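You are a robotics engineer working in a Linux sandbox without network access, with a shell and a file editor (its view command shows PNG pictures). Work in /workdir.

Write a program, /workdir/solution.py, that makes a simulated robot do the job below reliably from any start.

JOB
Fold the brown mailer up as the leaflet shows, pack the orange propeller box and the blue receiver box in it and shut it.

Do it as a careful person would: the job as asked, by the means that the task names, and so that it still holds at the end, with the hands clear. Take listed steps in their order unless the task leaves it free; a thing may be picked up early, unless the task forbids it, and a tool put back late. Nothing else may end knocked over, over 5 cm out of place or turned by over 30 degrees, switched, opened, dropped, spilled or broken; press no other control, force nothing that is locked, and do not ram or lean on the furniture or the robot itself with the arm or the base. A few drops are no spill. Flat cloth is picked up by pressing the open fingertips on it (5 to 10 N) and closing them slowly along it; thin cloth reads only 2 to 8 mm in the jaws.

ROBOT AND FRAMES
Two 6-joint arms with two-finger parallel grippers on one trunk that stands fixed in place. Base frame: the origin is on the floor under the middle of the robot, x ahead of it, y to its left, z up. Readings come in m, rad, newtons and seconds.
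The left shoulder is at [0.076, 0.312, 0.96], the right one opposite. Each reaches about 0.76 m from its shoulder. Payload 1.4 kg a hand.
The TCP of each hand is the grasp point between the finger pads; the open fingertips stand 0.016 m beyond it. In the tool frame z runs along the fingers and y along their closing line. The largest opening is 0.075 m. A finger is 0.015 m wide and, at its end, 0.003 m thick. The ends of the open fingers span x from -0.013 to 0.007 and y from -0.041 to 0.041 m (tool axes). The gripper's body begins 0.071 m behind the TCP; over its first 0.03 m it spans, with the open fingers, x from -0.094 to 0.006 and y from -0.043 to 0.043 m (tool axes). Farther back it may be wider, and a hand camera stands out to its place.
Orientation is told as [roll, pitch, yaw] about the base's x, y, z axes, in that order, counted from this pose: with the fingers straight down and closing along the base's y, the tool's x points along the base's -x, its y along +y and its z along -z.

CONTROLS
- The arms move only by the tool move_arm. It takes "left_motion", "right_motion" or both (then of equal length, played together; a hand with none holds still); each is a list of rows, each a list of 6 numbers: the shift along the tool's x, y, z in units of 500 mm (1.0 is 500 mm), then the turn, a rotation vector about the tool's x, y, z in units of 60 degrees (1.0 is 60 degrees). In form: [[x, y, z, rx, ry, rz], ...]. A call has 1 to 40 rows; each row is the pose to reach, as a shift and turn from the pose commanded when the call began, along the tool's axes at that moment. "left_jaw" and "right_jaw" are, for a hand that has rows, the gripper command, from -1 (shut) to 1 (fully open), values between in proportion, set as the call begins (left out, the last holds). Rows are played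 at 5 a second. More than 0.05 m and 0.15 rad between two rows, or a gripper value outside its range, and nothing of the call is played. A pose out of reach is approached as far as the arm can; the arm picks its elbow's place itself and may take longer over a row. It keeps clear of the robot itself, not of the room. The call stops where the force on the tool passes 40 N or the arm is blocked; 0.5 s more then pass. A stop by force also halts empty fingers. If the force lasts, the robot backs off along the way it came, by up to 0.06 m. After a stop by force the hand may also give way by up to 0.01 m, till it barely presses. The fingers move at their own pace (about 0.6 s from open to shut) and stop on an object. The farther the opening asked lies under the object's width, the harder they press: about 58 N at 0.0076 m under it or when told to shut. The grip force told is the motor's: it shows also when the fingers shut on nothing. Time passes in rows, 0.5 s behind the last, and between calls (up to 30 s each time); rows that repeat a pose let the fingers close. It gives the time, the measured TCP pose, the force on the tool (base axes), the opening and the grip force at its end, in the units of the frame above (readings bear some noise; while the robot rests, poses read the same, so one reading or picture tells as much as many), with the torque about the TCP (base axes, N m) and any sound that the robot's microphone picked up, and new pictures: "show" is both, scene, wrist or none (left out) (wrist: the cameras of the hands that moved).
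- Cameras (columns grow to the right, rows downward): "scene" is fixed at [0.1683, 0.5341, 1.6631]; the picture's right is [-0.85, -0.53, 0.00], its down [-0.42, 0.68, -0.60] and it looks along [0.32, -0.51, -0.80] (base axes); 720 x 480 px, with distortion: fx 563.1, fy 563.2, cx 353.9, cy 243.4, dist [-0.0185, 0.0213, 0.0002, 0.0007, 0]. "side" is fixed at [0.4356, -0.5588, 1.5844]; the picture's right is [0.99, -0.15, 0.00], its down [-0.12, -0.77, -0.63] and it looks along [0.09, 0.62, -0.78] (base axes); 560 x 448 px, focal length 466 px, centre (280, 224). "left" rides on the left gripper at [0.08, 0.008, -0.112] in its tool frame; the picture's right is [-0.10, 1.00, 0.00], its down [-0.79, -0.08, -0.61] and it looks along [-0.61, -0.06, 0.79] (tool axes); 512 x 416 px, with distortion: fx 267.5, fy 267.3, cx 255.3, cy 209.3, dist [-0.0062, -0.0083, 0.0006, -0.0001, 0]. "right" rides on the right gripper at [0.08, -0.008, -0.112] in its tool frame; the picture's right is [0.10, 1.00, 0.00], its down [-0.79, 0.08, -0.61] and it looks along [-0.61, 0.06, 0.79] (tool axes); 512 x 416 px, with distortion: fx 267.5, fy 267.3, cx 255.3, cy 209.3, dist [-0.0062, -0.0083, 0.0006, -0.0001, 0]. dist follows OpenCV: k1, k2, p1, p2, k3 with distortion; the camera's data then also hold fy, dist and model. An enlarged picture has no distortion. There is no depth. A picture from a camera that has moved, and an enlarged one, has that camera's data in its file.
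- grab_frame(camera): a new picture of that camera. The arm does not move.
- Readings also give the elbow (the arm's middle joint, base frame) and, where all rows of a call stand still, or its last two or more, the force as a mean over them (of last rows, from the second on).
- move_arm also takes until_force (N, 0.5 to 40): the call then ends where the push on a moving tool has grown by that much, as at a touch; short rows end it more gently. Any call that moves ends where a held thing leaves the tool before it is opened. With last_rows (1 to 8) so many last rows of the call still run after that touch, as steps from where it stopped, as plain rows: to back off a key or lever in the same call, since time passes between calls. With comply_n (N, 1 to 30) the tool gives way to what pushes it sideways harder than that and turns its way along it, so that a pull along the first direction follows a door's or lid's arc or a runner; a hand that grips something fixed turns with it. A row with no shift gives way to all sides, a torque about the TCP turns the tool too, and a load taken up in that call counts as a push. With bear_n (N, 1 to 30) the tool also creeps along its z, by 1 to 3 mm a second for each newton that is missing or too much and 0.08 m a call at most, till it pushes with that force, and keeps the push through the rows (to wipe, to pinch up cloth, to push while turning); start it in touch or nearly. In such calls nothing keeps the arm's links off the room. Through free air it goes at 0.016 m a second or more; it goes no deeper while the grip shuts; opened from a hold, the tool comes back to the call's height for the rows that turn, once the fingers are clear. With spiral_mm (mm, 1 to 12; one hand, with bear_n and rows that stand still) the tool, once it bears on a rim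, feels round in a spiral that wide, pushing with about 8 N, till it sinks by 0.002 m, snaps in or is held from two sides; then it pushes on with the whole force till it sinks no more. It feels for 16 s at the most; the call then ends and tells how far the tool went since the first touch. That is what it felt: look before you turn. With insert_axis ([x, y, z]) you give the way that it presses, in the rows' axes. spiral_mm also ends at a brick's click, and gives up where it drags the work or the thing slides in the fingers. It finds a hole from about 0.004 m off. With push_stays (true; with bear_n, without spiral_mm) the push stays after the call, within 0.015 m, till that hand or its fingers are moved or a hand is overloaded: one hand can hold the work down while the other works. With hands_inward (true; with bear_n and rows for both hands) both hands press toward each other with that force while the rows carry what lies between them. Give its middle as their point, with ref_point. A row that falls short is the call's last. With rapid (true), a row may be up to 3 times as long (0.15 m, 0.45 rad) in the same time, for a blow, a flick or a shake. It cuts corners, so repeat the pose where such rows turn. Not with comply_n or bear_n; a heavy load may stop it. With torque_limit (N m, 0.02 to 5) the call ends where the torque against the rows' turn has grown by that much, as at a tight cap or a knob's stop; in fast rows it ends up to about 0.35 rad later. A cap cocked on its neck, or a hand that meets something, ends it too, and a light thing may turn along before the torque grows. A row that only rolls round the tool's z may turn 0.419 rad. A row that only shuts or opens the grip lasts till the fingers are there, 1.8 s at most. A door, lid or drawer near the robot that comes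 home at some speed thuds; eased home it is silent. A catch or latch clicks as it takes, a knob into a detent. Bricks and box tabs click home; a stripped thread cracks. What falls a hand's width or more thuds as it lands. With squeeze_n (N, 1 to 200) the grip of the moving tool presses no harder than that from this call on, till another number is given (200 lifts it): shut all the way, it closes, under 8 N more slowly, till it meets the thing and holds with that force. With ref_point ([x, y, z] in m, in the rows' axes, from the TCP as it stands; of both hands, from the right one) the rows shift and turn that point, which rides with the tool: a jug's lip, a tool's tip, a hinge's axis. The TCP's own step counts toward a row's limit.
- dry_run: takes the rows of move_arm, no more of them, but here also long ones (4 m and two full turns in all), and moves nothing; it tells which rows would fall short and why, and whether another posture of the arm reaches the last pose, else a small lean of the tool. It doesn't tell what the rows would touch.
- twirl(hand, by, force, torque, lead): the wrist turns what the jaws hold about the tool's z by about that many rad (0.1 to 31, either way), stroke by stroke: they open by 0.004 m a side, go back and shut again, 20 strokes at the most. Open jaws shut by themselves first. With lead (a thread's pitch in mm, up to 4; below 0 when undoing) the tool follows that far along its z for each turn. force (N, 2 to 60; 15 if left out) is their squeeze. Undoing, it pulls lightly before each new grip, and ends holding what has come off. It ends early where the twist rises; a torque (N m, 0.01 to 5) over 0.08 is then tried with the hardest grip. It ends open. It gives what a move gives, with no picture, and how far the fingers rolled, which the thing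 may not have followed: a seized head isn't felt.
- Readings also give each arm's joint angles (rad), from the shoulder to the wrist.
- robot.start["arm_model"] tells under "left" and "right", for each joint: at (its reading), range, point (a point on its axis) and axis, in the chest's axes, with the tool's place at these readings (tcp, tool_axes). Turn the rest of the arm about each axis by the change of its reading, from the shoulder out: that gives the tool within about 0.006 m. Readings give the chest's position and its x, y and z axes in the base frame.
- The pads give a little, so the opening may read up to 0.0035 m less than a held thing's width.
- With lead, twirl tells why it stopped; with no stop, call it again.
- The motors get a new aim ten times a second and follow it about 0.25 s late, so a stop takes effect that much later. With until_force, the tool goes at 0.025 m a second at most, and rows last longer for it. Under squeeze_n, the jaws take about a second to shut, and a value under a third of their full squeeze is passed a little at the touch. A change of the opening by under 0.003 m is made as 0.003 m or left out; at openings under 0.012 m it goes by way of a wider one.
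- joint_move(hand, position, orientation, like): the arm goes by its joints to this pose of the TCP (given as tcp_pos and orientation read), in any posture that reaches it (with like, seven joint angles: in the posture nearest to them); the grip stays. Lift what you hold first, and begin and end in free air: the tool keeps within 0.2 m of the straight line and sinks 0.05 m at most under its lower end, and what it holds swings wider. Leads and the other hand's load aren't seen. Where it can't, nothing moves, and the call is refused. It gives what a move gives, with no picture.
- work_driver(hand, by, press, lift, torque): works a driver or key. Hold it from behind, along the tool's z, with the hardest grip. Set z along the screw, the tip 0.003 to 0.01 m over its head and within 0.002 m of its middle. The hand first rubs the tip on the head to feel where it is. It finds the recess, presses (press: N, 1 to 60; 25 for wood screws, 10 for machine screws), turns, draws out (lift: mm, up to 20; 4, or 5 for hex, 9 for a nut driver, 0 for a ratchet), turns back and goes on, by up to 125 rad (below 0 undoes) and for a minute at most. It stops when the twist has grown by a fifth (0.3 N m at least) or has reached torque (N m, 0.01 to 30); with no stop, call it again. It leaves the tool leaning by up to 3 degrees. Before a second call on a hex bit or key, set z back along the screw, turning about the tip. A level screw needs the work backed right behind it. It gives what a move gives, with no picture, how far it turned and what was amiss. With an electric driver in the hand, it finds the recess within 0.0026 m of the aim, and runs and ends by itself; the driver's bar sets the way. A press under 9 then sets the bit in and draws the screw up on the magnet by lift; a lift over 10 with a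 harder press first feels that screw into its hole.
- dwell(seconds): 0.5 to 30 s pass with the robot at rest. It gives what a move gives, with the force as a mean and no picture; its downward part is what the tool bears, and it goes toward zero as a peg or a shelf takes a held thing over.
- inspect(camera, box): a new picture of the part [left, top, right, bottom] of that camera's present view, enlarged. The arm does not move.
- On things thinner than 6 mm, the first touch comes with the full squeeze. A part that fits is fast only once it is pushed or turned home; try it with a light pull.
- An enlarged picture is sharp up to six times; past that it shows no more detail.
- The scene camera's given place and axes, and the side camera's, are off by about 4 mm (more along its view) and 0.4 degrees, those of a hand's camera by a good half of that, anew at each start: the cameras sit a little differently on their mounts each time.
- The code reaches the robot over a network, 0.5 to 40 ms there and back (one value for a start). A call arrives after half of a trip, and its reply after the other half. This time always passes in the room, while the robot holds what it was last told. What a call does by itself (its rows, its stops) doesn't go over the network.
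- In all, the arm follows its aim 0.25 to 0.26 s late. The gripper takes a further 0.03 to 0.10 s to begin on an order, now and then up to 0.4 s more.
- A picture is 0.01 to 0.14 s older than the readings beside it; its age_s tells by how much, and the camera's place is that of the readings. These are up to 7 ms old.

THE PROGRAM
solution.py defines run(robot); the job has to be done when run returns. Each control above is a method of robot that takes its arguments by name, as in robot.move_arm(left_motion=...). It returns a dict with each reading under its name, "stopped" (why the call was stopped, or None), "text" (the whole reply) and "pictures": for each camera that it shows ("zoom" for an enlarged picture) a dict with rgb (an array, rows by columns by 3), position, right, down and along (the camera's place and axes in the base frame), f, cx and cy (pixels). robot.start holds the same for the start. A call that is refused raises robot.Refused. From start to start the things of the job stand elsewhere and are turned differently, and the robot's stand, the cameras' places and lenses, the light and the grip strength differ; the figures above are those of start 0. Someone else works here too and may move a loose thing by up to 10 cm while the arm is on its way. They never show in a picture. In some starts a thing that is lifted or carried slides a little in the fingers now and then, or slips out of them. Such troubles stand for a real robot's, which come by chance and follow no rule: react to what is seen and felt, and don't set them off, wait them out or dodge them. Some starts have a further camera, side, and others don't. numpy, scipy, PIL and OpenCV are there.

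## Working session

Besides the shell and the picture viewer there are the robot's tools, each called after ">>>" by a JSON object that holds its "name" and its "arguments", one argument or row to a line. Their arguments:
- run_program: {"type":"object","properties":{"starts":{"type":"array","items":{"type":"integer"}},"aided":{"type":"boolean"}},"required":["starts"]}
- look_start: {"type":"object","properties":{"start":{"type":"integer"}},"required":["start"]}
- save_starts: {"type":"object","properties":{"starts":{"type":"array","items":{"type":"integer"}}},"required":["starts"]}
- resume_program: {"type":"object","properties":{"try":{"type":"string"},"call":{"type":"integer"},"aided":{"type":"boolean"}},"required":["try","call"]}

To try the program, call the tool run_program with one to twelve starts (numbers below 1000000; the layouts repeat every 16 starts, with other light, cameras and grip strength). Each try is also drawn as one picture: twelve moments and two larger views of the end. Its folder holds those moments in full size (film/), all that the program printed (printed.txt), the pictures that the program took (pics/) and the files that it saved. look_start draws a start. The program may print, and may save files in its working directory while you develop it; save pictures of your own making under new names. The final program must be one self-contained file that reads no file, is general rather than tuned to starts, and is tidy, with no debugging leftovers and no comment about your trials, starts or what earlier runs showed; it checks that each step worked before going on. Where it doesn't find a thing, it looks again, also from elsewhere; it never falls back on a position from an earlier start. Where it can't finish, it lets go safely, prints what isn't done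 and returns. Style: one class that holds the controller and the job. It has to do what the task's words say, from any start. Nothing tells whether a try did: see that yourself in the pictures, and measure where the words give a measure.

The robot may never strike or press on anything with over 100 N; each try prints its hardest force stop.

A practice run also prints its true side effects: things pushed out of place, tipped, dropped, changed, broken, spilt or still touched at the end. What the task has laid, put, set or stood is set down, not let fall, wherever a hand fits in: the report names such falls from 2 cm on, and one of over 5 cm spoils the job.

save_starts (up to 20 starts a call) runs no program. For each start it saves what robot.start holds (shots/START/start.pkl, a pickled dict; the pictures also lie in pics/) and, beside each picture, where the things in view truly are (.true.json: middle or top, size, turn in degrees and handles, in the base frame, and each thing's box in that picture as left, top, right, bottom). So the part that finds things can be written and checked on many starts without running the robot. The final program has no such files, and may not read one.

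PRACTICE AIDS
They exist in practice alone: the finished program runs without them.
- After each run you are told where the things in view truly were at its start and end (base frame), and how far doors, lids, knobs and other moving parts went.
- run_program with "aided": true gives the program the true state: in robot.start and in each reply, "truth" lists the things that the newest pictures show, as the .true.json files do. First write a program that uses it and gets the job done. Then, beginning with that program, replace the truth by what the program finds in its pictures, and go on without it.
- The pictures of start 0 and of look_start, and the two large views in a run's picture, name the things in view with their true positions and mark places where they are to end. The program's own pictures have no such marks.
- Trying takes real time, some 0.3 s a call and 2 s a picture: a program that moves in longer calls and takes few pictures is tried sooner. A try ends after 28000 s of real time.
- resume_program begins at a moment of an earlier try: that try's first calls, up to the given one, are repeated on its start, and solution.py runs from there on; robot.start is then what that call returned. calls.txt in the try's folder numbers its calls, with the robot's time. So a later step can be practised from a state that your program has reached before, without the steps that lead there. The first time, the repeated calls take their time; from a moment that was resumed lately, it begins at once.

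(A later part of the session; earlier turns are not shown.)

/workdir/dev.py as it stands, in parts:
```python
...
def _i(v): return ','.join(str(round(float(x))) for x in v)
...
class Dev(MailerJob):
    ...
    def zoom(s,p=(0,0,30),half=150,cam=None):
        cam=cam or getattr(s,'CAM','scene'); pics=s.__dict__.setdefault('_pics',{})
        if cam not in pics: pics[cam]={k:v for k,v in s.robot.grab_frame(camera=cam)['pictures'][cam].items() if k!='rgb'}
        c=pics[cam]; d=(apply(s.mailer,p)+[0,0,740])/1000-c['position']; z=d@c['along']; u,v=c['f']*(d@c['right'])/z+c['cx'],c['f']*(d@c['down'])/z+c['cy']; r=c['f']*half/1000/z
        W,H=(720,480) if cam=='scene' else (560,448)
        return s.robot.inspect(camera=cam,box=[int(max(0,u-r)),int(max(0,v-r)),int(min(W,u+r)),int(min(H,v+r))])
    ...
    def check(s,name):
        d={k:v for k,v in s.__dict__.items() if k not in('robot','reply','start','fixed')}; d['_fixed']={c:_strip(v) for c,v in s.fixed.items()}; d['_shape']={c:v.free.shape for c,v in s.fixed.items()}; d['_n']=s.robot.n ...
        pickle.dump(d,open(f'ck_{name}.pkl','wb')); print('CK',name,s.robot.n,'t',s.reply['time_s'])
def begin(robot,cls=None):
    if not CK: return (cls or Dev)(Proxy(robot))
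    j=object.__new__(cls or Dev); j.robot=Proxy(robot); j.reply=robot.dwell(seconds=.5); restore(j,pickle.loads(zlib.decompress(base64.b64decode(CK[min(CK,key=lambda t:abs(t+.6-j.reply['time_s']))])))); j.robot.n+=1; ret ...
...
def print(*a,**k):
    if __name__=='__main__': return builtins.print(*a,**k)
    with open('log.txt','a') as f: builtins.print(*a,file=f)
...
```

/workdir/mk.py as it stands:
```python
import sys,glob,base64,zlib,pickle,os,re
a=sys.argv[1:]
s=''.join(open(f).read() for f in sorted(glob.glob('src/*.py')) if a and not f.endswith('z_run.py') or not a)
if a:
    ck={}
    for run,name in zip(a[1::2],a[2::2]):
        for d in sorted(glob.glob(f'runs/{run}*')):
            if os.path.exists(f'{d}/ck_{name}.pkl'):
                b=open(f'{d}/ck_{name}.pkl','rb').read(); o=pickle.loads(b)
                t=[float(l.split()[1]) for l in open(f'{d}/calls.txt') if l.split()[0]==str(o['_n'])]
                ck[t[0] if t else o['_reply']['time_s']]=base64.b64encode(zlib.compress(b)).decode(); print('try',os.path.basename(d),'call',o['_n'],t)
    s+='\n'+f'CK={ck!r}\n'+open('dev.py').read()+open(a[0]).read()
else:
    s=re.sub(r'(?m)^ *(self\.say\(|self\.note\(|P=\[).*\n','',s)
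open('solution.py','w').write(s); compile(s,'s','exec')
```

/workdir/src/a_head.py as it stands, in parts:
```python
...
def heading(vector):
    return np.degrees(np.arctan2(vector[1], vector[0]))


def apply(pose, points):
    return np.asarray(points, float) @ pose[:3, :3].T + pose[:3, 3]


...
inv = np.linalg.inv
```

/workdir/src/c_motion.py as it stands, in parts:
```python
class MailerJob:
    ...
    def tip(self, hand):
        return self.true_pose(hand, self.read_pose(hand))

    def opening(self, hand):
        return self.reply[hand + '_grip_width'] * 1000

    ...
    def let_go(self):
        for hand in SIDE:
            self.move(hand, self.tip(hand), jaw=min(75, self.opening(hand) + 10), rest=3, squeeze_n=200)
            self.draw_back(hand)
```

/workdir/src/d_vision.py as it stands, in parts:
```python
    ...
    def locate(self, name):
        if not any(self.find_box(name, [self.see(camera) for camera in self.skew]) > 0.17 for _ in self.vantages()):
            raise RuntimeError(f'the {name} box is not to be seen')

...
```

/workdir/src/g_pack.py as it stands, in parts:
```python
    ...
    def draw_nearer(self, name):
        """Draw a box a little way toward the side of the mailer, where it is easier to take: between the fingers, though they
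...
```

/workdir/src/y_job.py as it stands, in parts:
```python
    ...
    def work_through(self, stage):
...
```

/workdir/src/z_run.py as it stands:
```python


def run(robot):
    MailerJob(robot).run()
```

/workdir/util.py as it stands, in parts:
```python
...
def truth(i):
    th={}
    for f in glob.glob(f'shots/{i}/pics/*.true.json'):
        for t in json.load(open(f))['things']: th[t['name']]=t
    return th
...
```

```bash
cd /workdir && cat src/c_motion.py && cat dev.py && cat x.py
```

```text
class MailerJob:
    """Controller and job. A step that is cut short raises InterruptedError: its stage is then taken up again from what
    is seen. RuntimeError ends the job."""

    def __init__(self, robot):
        self.robot = robot
        self.reply = robot.start
        self.error = {hand: np.zeros(24) for hand in SIDE}
        self.command = {hand: self.read_pose(hand) for hand in SIDE}
        self.aim = {hand: self.tip(hand) for hand in SIDE}
        pictures = {camera: make_view(picture) for camera, picture in robot.start['pictures'].items()}
        self.seat = {hand: inv(self.read_pose(hand)) @ pictures[hand].given for hand in SIDE}
        self.fixed = {camera: view for camera, view in pictures.items() if camera not in SIDE}
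        self.skew = {camera: np.zeros(6) for camera in pictures}
        self.mat = np.array([[130.0, -600], [830, 600]])
        self.mailer = self.seen_at = self.crosswise = self.bench = self.shutting = shift(400)
        self.fold, self.otherwise, self.doubt = dict(FLAT), dict(FLAT), {}
        self.box = {}
        self.clicks = 0

    # ---------------------------------------------------------------- arm model

    @staticmethod
    def links(hand, joints):
        """Frames at the shoulder, elbow, forearm's end, wrist and fingertips."""
        side, q = SIDE[hand], np.degrees(joints)
        shoulder = shift(60, 300 * side, 960 - TABLE_HEIGHT) @ turn('z', -side * q[0]) @ shift(20) @ turn('y', q[1])
        elbow = shoulder @ shift(z=264) @ turn('y', q[2])
        forearm = elbow @ shift(-60, 0, 245) @ turn('y', q[3] - 180)
        wrist = forearm @ shift(z=-74) @ turn('x', side * (q[4] - 90))
        return shoulder, elbow, forearm, wrist, wrist @ turn('z', side * q[5]) @ turn('y', 180) @ shift(44, 0, 182.3)

    @staticmethod
    def solve(hand, pose):
        """Joint angles for a fingertip pose of the ideal arm, and the slack (rad) to its limits."""
        side = SIDE[hand]
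        wrist = apply(pose, [-44, 0, -182.3]) - [60, 300 * side, 960 - TABLE_HEIGHT]
        swing = np.arctan2(wrist[1], wrist[0])
        m = turn('z', -np.degrees(swing)) @ pose @ turn('y', 180)
        pitch = np.arctan2(m[0, 2], m[2, 2])
        out, up = np.hypot(*wrist[:2]) - 20 + 74 * np.sin(pitch), wrist[2] + 74 * np.cos(pitch)
        upper, fore = 264, np.hypot(245, 60)
        stretch = (out ** 2 + up ** 2 - upper ** 2 - fore ** 2) / (2 * upper * fore)
        bend = np.arccos(np.clip(stretch, -1, 1))
        q2 = np.arctan2(out, up) - np.arctan2(fore * np.sin(bend), upper + fore * np.cos(bend))
        q3 = bend + np.arctan2(60, 245)
        q = np.array([-side * swing, q2, q3, pitch + np.pi - q2 - q3, np.pi / 2 - side * np.arcsin(np.clip(m[1, 2], -1, 1)),
                      side * np.arctan2(m[1, 0], m[1, 1])])
        return q, min((q - JOINT_RANGE[:, 0]).min(), (JOINT_RANGE[:, 1] - q).min(), 2 * (0.97 - stretch))

    def weight_torques(self, hand, joints):
        shoulder, elbow, forearm, wrist, tips = self.links(hand, joints)
        pivots = np.array([frame[:3, 3] for frame in (shoulder, elbow, forearm, wrist, wrist)])
        axes = np.array([shoulder[:3, 1]] * 3 + [SIDE[hand] * wrist[:3, 0], SIDE[hand] * wrist[:3, 2]])
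        centres = np.array([pivots[:2].mean(0), pivots[1:3].mean(0), pivots[3], pivots[3], apply(tips, [-40, 0, -96])])
        arms = (centres[None] - pivots[:, None]) * np.triu(np.tile([1.5, 1.0, 0.45, 0.4, 0.6], (5, 1)))[..., None]
        arms = arms.sum(1) * 9.8e-3
        return np.r_[0, arms[:, 0] * axes[:, 1] - arms[:, 1] * axes[:, 0]]

    def mount(self, hand, error):
        foot = shift(60, 300 * SIDE[hand], 180)
        return foot @ twist(error[18:24]) @ inv(foot)

    def true_pose(self, hand, read):
        """Where the fingertips are when the motors give this pose. The error holds the joints' offsets and sag, and the
        misalignments of the hand and of the arm's foot."""
        error, joints = self.error[hand], self.solve(hand, read)[0]
        joints = joints + error[:6] + error[6:12] * self.weight_torques(hand, joints)
        return self.mount(hand, error) @ self.links(hand, joints)[-1] @ twist(error[12:18])

    def joints_for(self, hand, pose):
        """Motor angles that bring the fingertips to a true pose, and the slack to the limits."""
        error = self.error[hand]
        joints, slack = self.solve(hand, inv(self.mount(hand, error)) @ pose @ inv(twist(error[12:18])))
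        joints = joints - error[:6] - error[6:12] * self.weight_torques(hand, joints)
        return joints, min(slack, (joints - JOINT_RANGE[:, 0]).min(), (JOINT_RANGE[:, 1] - joints).min())

    # ---------------------------------------------------------------- readings

    def read_pose(self, hand):
        pose = shift(*np.array(self.reply[hand + '_tcp_pos']) * 1000 - [0, 0, TABLE_HEIGHT])
        pose[:3, :3] = Rotation.from_euler('xyz', self.reply[hand + '_orientation']).as_matrix()
        return pose @ turn('y', 180) @ shift(z=16)

    def tip(self, hand):
        return self.true_pose(hand, self.read_pose(hand))

    def opening(self, hand):
        return self.reply[hand + '_grip_width'] * 1000

    def push(self, hand):
        return self.reply[hand + '_force'][2]

    # ---------------------------------------------------------------- motion

    def play(self, paths, jaws=None, **options):
        """Play a list of true poses for each hand, one a row."""
        count = max(len(path) for path in paths.values())
        paths = {hand: path + path[-1:] * (count - len(path)) for hand, path in paths.items()}
        motions, ends = {}, {}
        for hand, path in paths.items():
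            solved = [self.joints_for(hand, pose) for pose in path[:40]]
            if min(slack for _, slack in solved) < -0.04:
                raise InterruptedError(f'the {hand} arm cannot reach')
            reads = [self.links(hand, joints)[-1] for joints, _ in solved]
            rows = [untwist(inv(self.command[hand] @ shift(z=-16)) @ read @ shift(z=-16)) for read in reads]
            motions[hand + '_motion'] = (rows / np.repeat([500, np.pi / 3], 3)).tolist()
            if jaws and hand in jaws:
                motions[hand + '_jaw'] = float(np.clip(jaws[hand] / 37.5 - 1, -1, 1))
            ends[hand] = reads[-1], path[len(reads) - 1]
        self.reply = self.robot.move_arm(**motions, **options)
        self.clicks += 'click' in self.reply['text']
        stop, played = self.reply['stopped'], 40
        if stop:
            paths = {hand: paths.get(hand, [self.aim[hand]] * count) for hand in SIDE}
        for hand in paths:
            self.command[hand], self.aim[hand] = (self.read_pose(hand), self.tip(hand)) if stop else ends[hand]
        if stop:
            if 'left the tool' not in stop:
                raise InterruptedError('a hand has met something')
            played = min(count - 1, int(re.search(r'row (\d+)', stop).group(1)))
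            paths = {hand: path[:played] + self.line(self.aim[hand], [path[played]], 20) + path[played + 1:]
                     for hand, path in paths.items()}
        if played < count:
            self.play({hand: path[played:] for hand, path in paths.items()}, jaws, **options)

    def resync(self, hand):
        """In free air, put the robot's commanded pose back to one that is known here."""
        self.command[hand], self.aim[hand] = self.read_pose(hand), self.tip(hand)
        self.reply = self.robot.joint_move(hand=hand, position=self.reply[hand + '_tcp_pos'],
                                           orientation=self.reply[hand + '_orientation'], like=self.reply[hand + '_joint angles'])

    def line(self, start, poses, pace):
        """Rows along straight pieces through the poses, at most `pace` mm apart."""
        rows = []
        for end in poses:
            way, swing = end[:3, 3] - start[:3, 3], untwist(inv(start) @ end)[3:]
            count = int(max(np.linalg.norm(way) / pace, np.linalg.norm(swing) / min(0.12, pace / 100)) + 0.999) or 1
            rows += [shift(*way * k) @ start @ twist([0, 0, 0, *swing * k]) for k in np.arange(1, count + 1) / count]
            start = end
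        return rows

    def glide(self, ways, pace=20, rest=1, jaws=None, **options):
        """Move each hand along straight pieces through its poses, then let it rest for some rows."""
        rows = {hand: self.line(self.aim[hand], poses, pace) for hand, poses in ways.items()}
        self.play({hand: path + path[-1:] * rest for hand, path in rows.items()}, jaws, **options)

    def move(self, hand, *poses, jaw=None, **options):
        self.glide({hand: poses or [self.aim[hand]]}, jaws=None if jaw is None else {hand: jaw}, **options)

    def rise(self, hand, height, **options):
        self.move(hand, shift(z=height) @ self.aim[hand], **options)

    def balls(self, hand, pose, width):
        """Centres and radii of balls that cover the hand and the forearm."""
        _, elbow, forearm, *_ = self.links(hand, self.solve(hand, pose)[0])
        half = np.vstack([FINGER_BALLS + [0, width / 2, 0, 0], BODY_BALLS])
        both = np.vstack([half, half * [1, -1, 1, 1]])
        arm = [apply(forearm, [60, 0, -74]), forearm[:3, 3], *apply(elbow, [[-60, 0, z] for z in (180, 120, 60)])]
        return np.vstack([np.c_[apply(pose, both[:, :3]), both[:, 3]], np.c_[arm, [42, 52, 38, 38, 38]]])

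    def upper_arm(self, hand, pose):
        shoulder, elbow, *_ = self.links(hand, self.solve(hand, pose)[0])
        return np.c_[np.linspace(shoulder[:3, 3], elbow[:3, 3], 6), np.full(6, 48)]

    def body_gap(self, hand, pose, balls):
        """How far a hand's balls keep from the robot's own shelf and from its upper arm."""
        shelf = np.maximum(balls[:, 0] - SHELF[0], balls[:, 2] - SHELF[1]) - balls[:, 3]
        return min(shelf.min(), self.apart(balls[:-5], self.upper_arm(hand, pose)))

    def reachable(self, hand, poses):
        """The least slack along the poses; negative also where the hand would come near the robot itself."""
        return min(min(self.joints_for(hand, pose)[1], self.body_gap(hand, pose, self.balls(hand, pose, 20)) / 100 - 0.08)
                   for pose in poses)

    def obstacles(self, hands):
        """Balls that cover the raised card and those hands."""
        card = np.vstack([np.vstack([outline, (outline[::2] + outline.mean(0)) / 2]) for outline in self.outline()])
        card = card[card[:, 2] > 15]
        return np.vstack([np.c_[card, np.full(len(card), 4)], [[0, 0, -999, 0]],
                          *[self.balls(hand, self.aim[hand], self.opening(hand)) for hand in hands]])

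    @staticmethod
    def apart(balls, others):
        return (cdist(balls[:, :3], others[:, :3]) - balls[:, 3:] - others[:, 3]).min()

    def gap(self, hand, pose, width, obstacles):
        balls = self.balls(hand, pose, width)
        leaflet = max(560, self.mat[1, 0] - 65) + 0.5 * balls[:, 2] - balls[:, 0] - balls[:, 3]
        return min(self.apart(balls, obstacles), self.body_gap(hand, pose, balls), (balls[:, 2] - balls[:, 3]).min() - 20,
                   leaflet.min() + 10, self.clutter_gap(balls))

    def clutter_gap(self, balls):
        """How far the balls keep from the low things that lie beside the mat."""
        inward = np.minimum(balls[:, 1] - self.mat[0, 1], self.mat[1, 1] - balls[:, 1])
        return (np.maximum(inward + 60, balls[:, 2] - 45) - balls[:, 3]).min()

    def swing(self, hand, *stops):
        """Poses along straight pieces between the stops, turning the way that the joints allow."""
        for start, end in zip(stops, stops[1:]):
            first, last = self.joints_for(hand, start)[0], self.joints_for(hand, end)[0]
            for k in np.linspace(0, 1, 2 + int(np.abs(last - first).max() / 0.08))[1:-1]:
                pose = self.true_pose(hand, self.links(hand, first + k * (last - first))[-1])
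                pose[:3, 3] = start[:3, 3] + k * (end[:3, 3] - start[:3, 3])
                yield pose
            yield end

    def route(self, hand, goal, width, obstacles):
        """The rows of the freest of several ways to the goal: up, over and down, slowing at the end."""
        def cost(rows):
            slack = min(self.joints_for(hand, pose)[1] for pose in rows)
            nearness = sum(max(0, 30 - self.gap(hand, pose, width, obstacles)) ** 2 / 20 for pose in rows)
            return len(rows) + 1e6 * max(0, -slack) + nearness

        def lifted(pose, height):
            return max((shift(z=k * max(0, height - pose[2, 3])) @ pose for k in (1, 0.6, 0.3, 0)),
                       key=lambda stop: min(0.02, self.joints_for(hand, stop)[1]))

        best = np.inf, None
        for via in ([], [hand_pose([320, self.mailer[1, 3] + 150 * SIDE[hand], 140], 150 * SIDE[hand], 15)], [self.parked(hand)]):
            for height in (70, 110, 150, 200):
                stops = [lifted(pose, height) for pose in (self.aim[hand], *via, goal)]
                rows = self.line(self.aim[hand], [stops[0], *self.swing(hand, *stops), goal], 35)
                best = min(best, (cost(rows), rows), key=lambda choice: choice[0])
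            if best[0] < 150:
                break
        return best[1][:-1] + self.line(best[1][-2], [goal], 12)

    def travel(self, goals, jaws=None):
        """Bring the hands to their goals through free air. One that bears on the mailer's floor first rises out of it."""
        for hand in goals:
            if self.aim[hand][2, 3] < 10:
                self.rise(hand, 75 - self.aim[hand][2, 3], rest=0)
        obstacles = self.obstacles([hand for hand in SIDE if hand not in goals])
        routes = {hand: self.route(hand, goal, (jaws or {}).get(hand, self.opening(hand)), obstacles)
                  for hand, goal in goals.items()}
        self.play({hand: rows + rows[-1:] for hand, rows in routes.items()}, jaws, squeeze_n=200)
        if any(np.linalg.norm((self.tip(hand) - goal)[:3, 3]) > 22 for hand, goal in goals.items()):
            for hand in goals:
                self.resync(hand)
            raise InterruptedError('an arm has halted on its way')

    def parked(self, hand):
        return hand_pose([300, 330 * SIDE[hand], 170], 150 * SIDE[hand], 10)

    def at(self, point, camera, lean=0.0, tilt=0.0):
        """A hand pose given in the mailer frame."""
        return self.mailer @ hand_pose(point, camera, lean, tilt)

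    def press(self, hand, force, depth=28):
        """Lower a hand until it bears on something with that force."""
        def bearing():
            return self.tip(hand)[2, 3] - self.aim[hand][2, 3] > 2.2 or self.push(hand) > 26

        lowest = self.aim[hand][2, 3] - depth
        while self.aim[hand][2, 3] > lowest and not (bearing() and self.push(hand) > force - 1.5):
            self.rise(hand, -np.clip((force - self.push(hand)) / 4, 1, 3), rest=0)
        if not bearing():
            raise InterruptedError('a hand has found nothing to bear on')

    def draw_back(self, hand):
        """Draw a hand back along its fingers from whatever it touches, as far as the arm reaches."""
        ends = [shift(z=up) @ self.tip(hand) @ shift(z=-back) for up, back in ((10, 80), (10, 50), (0, 30), (0, 0))]
        self.move(hand, shift(z=2) @ self.tip(hand), max(ends, key=lambda end: min(0.02, self.reachable(hand, [end]))))

    def let_go(self):
        for hand in SIDE:
            self.move(hand, self.tip(hand), jaw=min(75, self.opening(hand) + 10), rest=3, squeeze_n=200)
            self.draw_back(hand)
# ---- development harness
import pickle, base64, zlib, time
from scipy.spatial import cKDTree
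np.set_printoptions(precision=1,suppress=True,linewidth=200)
class Proxy:
    def __init__(s,r,n=0): s.dry=0; s._r=r; s.n=n; s.start=r.start; s.Refused=r.Refused; s.truth={}; s.note(r.start)
    def note(s,o):
        for t in o.get('truth',[]) if isinstance(o,dict) else []: s.truth[t['name']]=t
    def __getattr__(s,k):
        f=getattr(s._r,k)
        def g(**kw):
            if k=='move_arm' and getattr(s,'dry',0):
                t=s._r.dry_run(**{a:b for a,b in kw.items() if a.endswith('motion')})['text']; s.n+=1
                if 'short' in t and 'no row' not in t.lower(): print('DRY',s.n,'gap',round(s.dry),t[:150])
            s.n+=1; o=f(**kw); s.note(o)
            if k in('inspect','grab_frame'): s.pic=o['pictures']['zoom' if k=='inspect' else kw['camera']]
            if k=='move_arm':
                if o['stopped']: print('STOP',s.n,o['stopped'][:150])
                elif not o['text'].startswith('time_s'): print('NOTE',s.n,o['text'].split('time_s')[0][:250])
                for w in ('click','thud','crack','sound'):
                    if w in o['text']: i=o['text'].find(w); print('SOUND',s.n,o['text'][max(0,i-30):i+50].replace('\n',' ')); break
            return o
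        return g
def _i(v): return ','.join(str(round(float(x))) for x in v)
def tname(n):
    return 'brown mailer '+{'front':'front wall','back':'back wall','tuck':'tuck flap'}.get(n,n).replace('outer','outer wall').replace('inner','inner wall').replace(' top',' wall top').replace('wing','lid wing')
def _box(lo,hi,st):
    g=[np.linspace(a,b,max(2,int(np.ceil((b-a)/st))+1)) for a,b in zip(lo,hi)]
    P=np.stack(np.meshgrid(*g,indexing='ij'),-1).reshape(-1,3); return P[((P==lo)|(P==hi)).any(1)]
def _cyl(a,b,r,st):
    a,b=np.array(a,float),np.array(b,float); d=b-a; L=np.linalg.norm(d); d/=L
    u=np.cross(d,[.3,.5,.81]); u/=np.linalg.norm(u); v=np.cross(d,u); t=np.linspace(0,2*np.pi,int(2*np.pi*r/st)+1)[:-1]
    ring=np.outer(np.cos(t),u)+np.outer(np.sin(t),v)
    return np.vstack([a+d*s+ring*r for s in np.linspace(0,L,int(L/st)+2)]+[a+ring[::2]*r/2,b+ring[::2]*r/2,[a,b]])
def _fing():
    P=[]
    for d in np.r_[0,3,7,np.arange(12,85,6)]:
        x0=np.interp(d,[0,16,40,58,68,72,90],[-8,-20,-40,-60,-90,-95,-95]); x1=np.interp(d,[0,30],[4.5,6]); t=np.interp(d,[0,30,75,90],[3,9.5,25,25])
        for x in np.linspace(x0,x1,int((x1-x0)/7)+2):
            tt=3+(t-3)*np.clip((x-x0)/(-20-x0+1e-9),.45,1) if x<-20 else t
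            P+=[(x,0,-d),(x,tt,-d)]+([(x,tt/2,-d)] if tt>10 and x in(x0,x1) else [])
    return np.array(P)
_F=_fing()
_B={sg:np.vstack([_box([-94,-43,-101],[6,43,-87],10),_cyl([-48,0,-101],[-48,0,-206],30,11),_box([-104,-15,-128],[-80,15,-91],10),_box([-15,-6+8*sg,-135],[66,6+8*sg,-123],12),_box([66,-13+8*sg,-146],[97,13+8*sg,-115],10)]) for sg in(1,-1)}
def cloud(j,h,T,w,arm=True):
    P=apply(T,np.vstack([_F+[0,w/2,0],(_F+[0,w/2,0])*[1,-1,1],_B[SIDE[h]]]))
    if not arm: return P
    S,E,G,W,_=j.links(h,j.solve(h,T)[0]); y=S[:3,1]; A=lambda F,*p:apply(F,p)
    return np.vstack([P,_cyl(A(G,25,0,-74),A(G,90,0,-74),33,14),_cyl(A(G,35,0,-44),G[:3,3],30,16),_cyl(G[:3,3]-y*42,G[:3,3]+y*42,36,16),_cyl(G[:3,3],A(E,-60,0,0),36,20),_cyl(E[:3,3]-y*50,E[:3,3]+y*50,50,22)])
PANELS={n:(a,b,c,np.c_[o,np.zeros(len(o))]) for n,(a,b,c,o) in mailer_panels().items()}
def pframes(ang):
    T={}
    for n,(par,c,a,_) in PANELS.items():
        H=turn('z',a)@shift(c); T[n]=shift(z=.75) if par is None else T[par]@H@turn('y',-ang.get(n,0))@inv(H)
    return T
def polydist(P,poly):
    a=poly[:,:2]; b=np.roll(a,-1,0); d=b-a; v=P[:,None,:2]-a
    t=np.clip((v*d).sum(-1)/(d*d).sum(-1),0,1); e=np.linalg.norm(v-t[...,None]*d,axis=-1).min(1)
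    cr=((a[:,1]>P[:,None,1])!=(b[:,1]>P[:,None,1]))&(v[...,0]<v[...,1]*d[:,0]/(d[:,1]+1e-12))
    return np.hypot(np.where(cr.sum(1)%2,0,e),P[:,2])
def shelfgap(P):
    e=np.stack([P[:,0]-172,P[:,2]-155],1); return (np.linalg.norm(np.maximum(e,0),axis=1)+np.minimum(e.max(1),0)).min()
def cardgap(j,P,ang,lim=12):
    T=pframes(ang); g={n:polydist(apply(inv(j.mailer@T[n]),P),PANELS[n][3]).min() for n in PANELS}
    return {n:round(float(v)) for n,v in g.items() if v<lim}
class Dev(MailerJob):
    AIDED=True; CHECK=True
    def play(s,paths,jaws=None,**o):
        if s.CHECK:
            n=max(map(len,paths.values())); w={h:(jaws or {}).get(h,s.opening(h)) for h in SIDE}; lo=dict(gap=999,shelf=999,slack=9)
            for i in sorted({*range(0,n,3),n-1}):
                T={h:paths[h][min(i,len(paths[h])-1)] if h in paths else s.aim[h] for h in SIDE}
                P={h:cloud(s,h,T[h],w[h]) for h in SIDE}
                lo['gap']=min(lo['gap'],cKDTree(P['left']).query(P['right'][::2],distance_upper_bound=60)[0].min())
                for h in paths: lo['shelf']=min(lo['shelf'],shelfgap(P[h])); lo['slack']=min(lo['slack'],s.joints_for(h,T[h])[1])
            s.robot.dry=lo['gap']<45 and lo['gap']
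            if lo['gap']<12 or lo['shelf']<3 or lo['slack']<.02: print('WARN',s.robot.n+1,list(paths),{k:round(float(v),2) for k,v in lo.items()})
        r=MailerJob.play(s,paths,jaws,**o)
        for h in paths:
            e=s.tip(h)[:3,3]-s.aim[h][:3,3]
            if np.linalg.norm(e)>20 and len(paths[h])>1 and paths[h][-1] is paths[h][-2]: print('FAR',s.robot.n,h,e,np.round(s.reply[h+'_force']))
        return r
    def local_tip(s,h): return inv(s.mailer)@s.tip(h)
    def usecal(s,st):
        for h in SIDE:
            c=CAL[st,h]; tool=shift(z=-16)@twist(np.r_[np.array(c['tp'])*1000,c['tr']])@shift(z=16)
            s.error[h]=np.r_[c['off'],c['sag'],untwist(tool),np.array(c['bp'])*1000,c['br']]; s.aim[h]=s.true_pose(h,s.command[h])
    def zoom(s,p=(0,0,30),half=150,cam=None):
        cam=cam or getattr(s,'CAM','scene'); pics=s.__dict__.setdefault('_pics',{})
        if cam not in pics: pics[cam]={k:v for k,v in s.robot.grab_frame(camera=cam)['pictures'][cam].items() if k!='rgb'}
        c=pics[cam]; d=(apply(s.mailer,p)+[0,0,740])/1000-c['position']; z=d@c['along']; u,v=c['f']*(d@c['right'])/z+c['cx'],c['f']*(d@c['down'])/z+c['cy']; r=c['f']*half/1000/z
        W,H=(720,480) if cam=='scene' else (560,448)
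        return s.robot.inspect(camera=cam,box=[int(max(0,u-r)),int(max(0,v-r)),int(min(W,u+r)),int(min(H,v+r))])
    def true_state(s):
        t=s.robot.truth; m=t['brown mailer']
        return shift(m['centre'][0]*1000,m['centre'][1]*1000)@turn('z',m['yaw']),{n:t[tname(n)]['now'] if tname(n) in t else 0. for n in PANELS}
    def true_boxes(s):
        for n,k in (('orange','orange propeller box'),('blue','blue receiver box')):
            t=s.robot.truth[k]; s.box[n]=shift(t['centre'][0]*1000,t['centre'][1]*1000,t['foot_top_z'][0]*1000-740)@turn('z',t['yaw'])
    def boxes(s):
        keep=dict(s.box); s.true_boxes(); M=s.true_state()[0]
        print({n:(_i((inv(M)@b)[:3,3]),round(heading((inv(M)@b)[:,0]))) for n,b in s.box.items()}); s.box=keep
    def cheat(s,*a,**k):
        s.zoom(*a,**k); s.mailer,s.fold=s.true_state()
    def say(s,tag,hands='',parts=(),pic=None):
        if not getattr(s,'VERB',0): return
        if pic is not None: s.zoom(*pic)
        out=[s.robot.n,tag]
        for h in SIDE:
            if h[0] in hands:
                p=s.local_tip(h)[:3,3]; out+=[h[0],_i(p),'e',_i(p-(inv(s.mailer)@s.aim[h])[:3,3]),'F',_i(s.mailer[:3,:3].T@s.reply[h+'_force']),'w',round(s.opening(h))]
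        if parts and 'brown mailer' in s.robot.truth:
            M,f=s.true_state(); D=inv(s.mailer)@M; out+=['|',_i([f[n] for n in parts]),'|',_i([*D[:2,3],heading(D[:,0]),s.robot.truth['brown mailer']['tilt']])]
        for n,k in (('orange','orange propeller box'),('blue','blue receiver box')):
            if str(tag).endswith(n) and k in s.robot.truth: t=s.robot.truth[k]; out+=['box',_i(apply(inv(s.tip('left' if hands=='l' else 'right')),np.array(t['centre'])*1000-[0,0,740])),'tilt',t.get('tilt')]
        print(*out)
    def check(s,name):
        d={k:v for k,v in s.__dict__.items() if k not in('robot','reply','start','fixed')}; d['_fixed']={c:_strip(v) for c,v in s.fixed.items()}; d['_shape']={c:v.free.shape for c,v in s.fixed.items()}; d['_n']=s.robot.n; d['_reply']={k:v for k,v in s.reply.items() if k not in('pictures','truth','text')}; d['_truth']=s.robot.truth
        pickle.dump(d,open(f'ck_{name}.pkl','wb')); print('CK',name,s.robot.n,'t',s.reply['time_s'])
def begin(robot,cls=None):
    if not CK: return (cls or Dev)(Proxy(robot))
    j=object.__new__(cls or Dev); j.robot=Proxy(robot); j.reply=robot.dwell(seconds=.5); restore(j,pickle.loads(zlib.decompress(base64.b64decode(CK[min(CK,key=lambda t:abs(t+.6-j.reply['time_s']))])))); j.robot.n+=1; return j
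def restore(j,d):
    j.robot.n=d.pop('_n'); j.robot.truth=d.pop('_truth'); j.fixed=d.pop('_fixed'); last=d.pop('_reply')
    if 'left_tcp_pos' not in j.reply: j.reply=last
    for c,sh in d.pop('_shape').items(): j.fixed[c].light=j.fixed[c].free=np.ones(sh,np.float32)
    j.__dict__.update(d)
def _strip(v): return SimpleNamespace(**{k:x for k,x in v.__dict__.items() if k in('camera','given','pose','focal','centre','call','pic')})
def _see(s,*a):
    v=MailerJob.see(s,*a); v.call=s.robot.n; p=s.robot.pic; v.pic={**p,'rgb':cv2.imencode('.jpg',p['rgb'],[cv2.IMWRITE_JPEG_QUALITY,94,cv2.IMWRITE_JPEG_SAMPLING_FACTOR,cv2.IMWRITE_JPEG_SAMPLING_FACTOR_444])[1]}; return v
def _note(s,kind,*a):
    t=s.robot.truth
    if kind=='box':
        name,score,found=a; k={'orange':'orange propeller box','blue':'blue receiver box'}[name]; o=[]
        if k in t: o=[s.box[name][:2,3]-np.array(t[k]['centre'][:2])*1000,round(wrap(heading(s.box[name][:,0])-t[k]['yaw'],180))]
        print(s.robot.n,'box',name,'%.2f %.2f'%(score,found),*o)
    if kind=='interrupted': print(s.robot.n,'INTERRUPTED',a[0],[f'{f.name}:{f.lineno}' for f in traceback.extract_tb(a[0].__traceback__)][1:6])
    if kind=='packed': print(s.robot.n,'packed',a[0],_i(np.array(a[1])*100))
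    if kind=='sight': s.__dict__.setdefault('_q',[]).append(f'{a[0].camera[:2]}{a[1]*100:.0f}')
    if kind=='cal':
        print('sights',len(s._q),'worst',sorted(s._q,key=lambda q:q[2:])[:3]); s._q=[]
        pickle.dump(dict(sights=[(_strip(v),p,w) for v,p,w in a[0]],apexes=a[1],mailer=s.mailer,mat=s.mat,seat=s.seat,skew=s.skew,truth=t),open('cal_%d.pkl'%s.robot.n,'wb'))
    if kind=='look':
        views,stray,fit=a; found,pose,fold=fit.found,fit.pose,fit.fold; o=[]
        d={k:v for k,v in s.__dict__.items() if k not in('robot','fixed')}; d['reply']={k:v for k,v in s.reply.items() if k not in('pictures','truth','text')}
        pickle.dump(dict(state=d,views=[_strip(v) for v in views],stray=stray,truth=t),open('look_%d.pkl'%s.robot.n,'wb'))
        if 'brown mailer' in t:
            M,f=s.true_state(); D=inv(M)@pose; e={n:round(fold[n]-f[n]) for n in f if abs(fold[n]-f[n])>(8 if 'ear' in n else 5)}
            o=[D[:2,3],round(heading(D[:,0])),e or '']
        if np.hypot(*fit.values[:2])>9 and stray<10 or abs(fit.values[2])>3.5 and stray<10: print(s.robot.n,'moved',_i(fit.values[:3]),[f.name for f in traceback.extract_stack()[-5:-2]])
        if not getattr(s,'QUIET',0) or found<.4 or stray==45 or o and (o[2] or np.abs(o[0]-s.__dict__.setdefault('_off',o[0])).max()>3): print(s.robot.n,'look',''.join(v.camera[1] for v in views),'%.2f'%found,*o)
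Dev.see=_see; Dev.note=_note
STAGES=['prepare','clear_way','raise_front','raise_back','fold_ears','raise_sides','roll_sides','pack','fold_wings','fold_tuck','shut']
import builtins,traceback
def print(*a,**k):
    if __name__=='__main__': return builtins.print(*a,**k)
    with open('log.txt','a') as f: builtins.print(*a,file=f)
def stages(j,first=0,last=11):
    s=None
    try:
        for s in STAGES[first:last]:
            j.work_through(getattr(j,s)); j.check(s)
            if s in STAGES[7:10]: j.boxes()
        if last==11: j.park(*SIDE)
        builtins.print('OK')
    except RuntimeError as e: print('UNFINISHED',e); builtins.print('UNFINISHED',s,e)
    except Exception: print(traceback.format_exc()); builtins.print('CRASH',s,traceback.format_exc()[-300:])
    print({n.replace('left ','L').replace('right ','R'):round(v) for n,v in j.true_state()[1].items() if abs(v)>2})
def run(robot):
    j=begin(robot); j.VERB=1; j.QUIET=1; stages(j)
```

```bash
cd /workdir && cat > x3.py <<'EOF'
def run(robot):
    class D(Dev):
        def grasp(s,hand,way):
            r=Dev.grasp(s,hand,way); T=way[-1]
            print('   grasp',hand,'lean %.0f cam %.0f z %.1f e %s w %.1f'%(np.degrees(np.arccos(-T[2,2])),heading(T[:,0]),s.tip(hand)[2,3],_i((s.tip(hand)-s.aim[hand])[:3,3]),s.opening(hand)),r)
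            s.zoom(apply(inv(s.mailer),T[:3,3]),130)
            return r
        def slide(s,*a,**k):
            print('   SLIDE'); return Dev.slide(s,*a,**k)
    j=begin(robot,D); j.VERB=0; j.QUIET=1; j.work_through(j.prepare); j.check('prepare')
    K={'orange':'orange propeller box','blue':'blue receiver box'}
    for name in ('orange','blue'):
        for k in range(2):
            try:
                j.locate(name); a=dict(j.robot.truth[K[name]])
                j.draw_nearer(name); j.locate(name); b=j.robot.truth[K[name]]
                print(name,_i(np.array(a['centre'][:2])*1000),'yaw',a['yaw'],'moved',_i((np.array(b['centre'])-a['centre'])*1000),'turn',b['yaw']-a['yaw'],'tilt',b['tilt'])
            except InterruptedError as e: print('INT',e); j.let_go()
EOF
python mk.py x3.py && cat lg.sh sm.sh
```

```text
# lg.sh run_startN [from-ck] [to-ck]
for d in /workdir/runs/$1*; do echo "== $(basename $d)"; if [ -n "$2" ] && grep -q "CK $2" $d/log.txt; then sed -n "/CK $2/,/CK ${3:-zzz}/p" $d/log.txt; else sed -n "1,/CK ${3:-zzz}/p" $d/log.txt; fi | sed "s/left /L/g; s/right /R/g; s/'//g" | cut -c1-150; done
# sm.sh run : short summary of the notable log lines
for d in /workdir/runs/$1*; do echo "== $(basename $d) $(grep '^CK' $d/log.txt | awk '{printf "%s ", $3}')"; grep -E "INTERR|WARN|STOP|FAR|NOTE|DRY|UNFIN|Trace" $d/log.txt | grep -v "left the tool" | cut -c1-170; tail -1 $d/log.txt | tr -d "'{}" | tr ',' '\n' | awk -F: '{if ($2<87||$2>93) printf "%s:%s ",$1,$2}'; grep '^{.*blue' $d/log.txt | tail -1; done
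```

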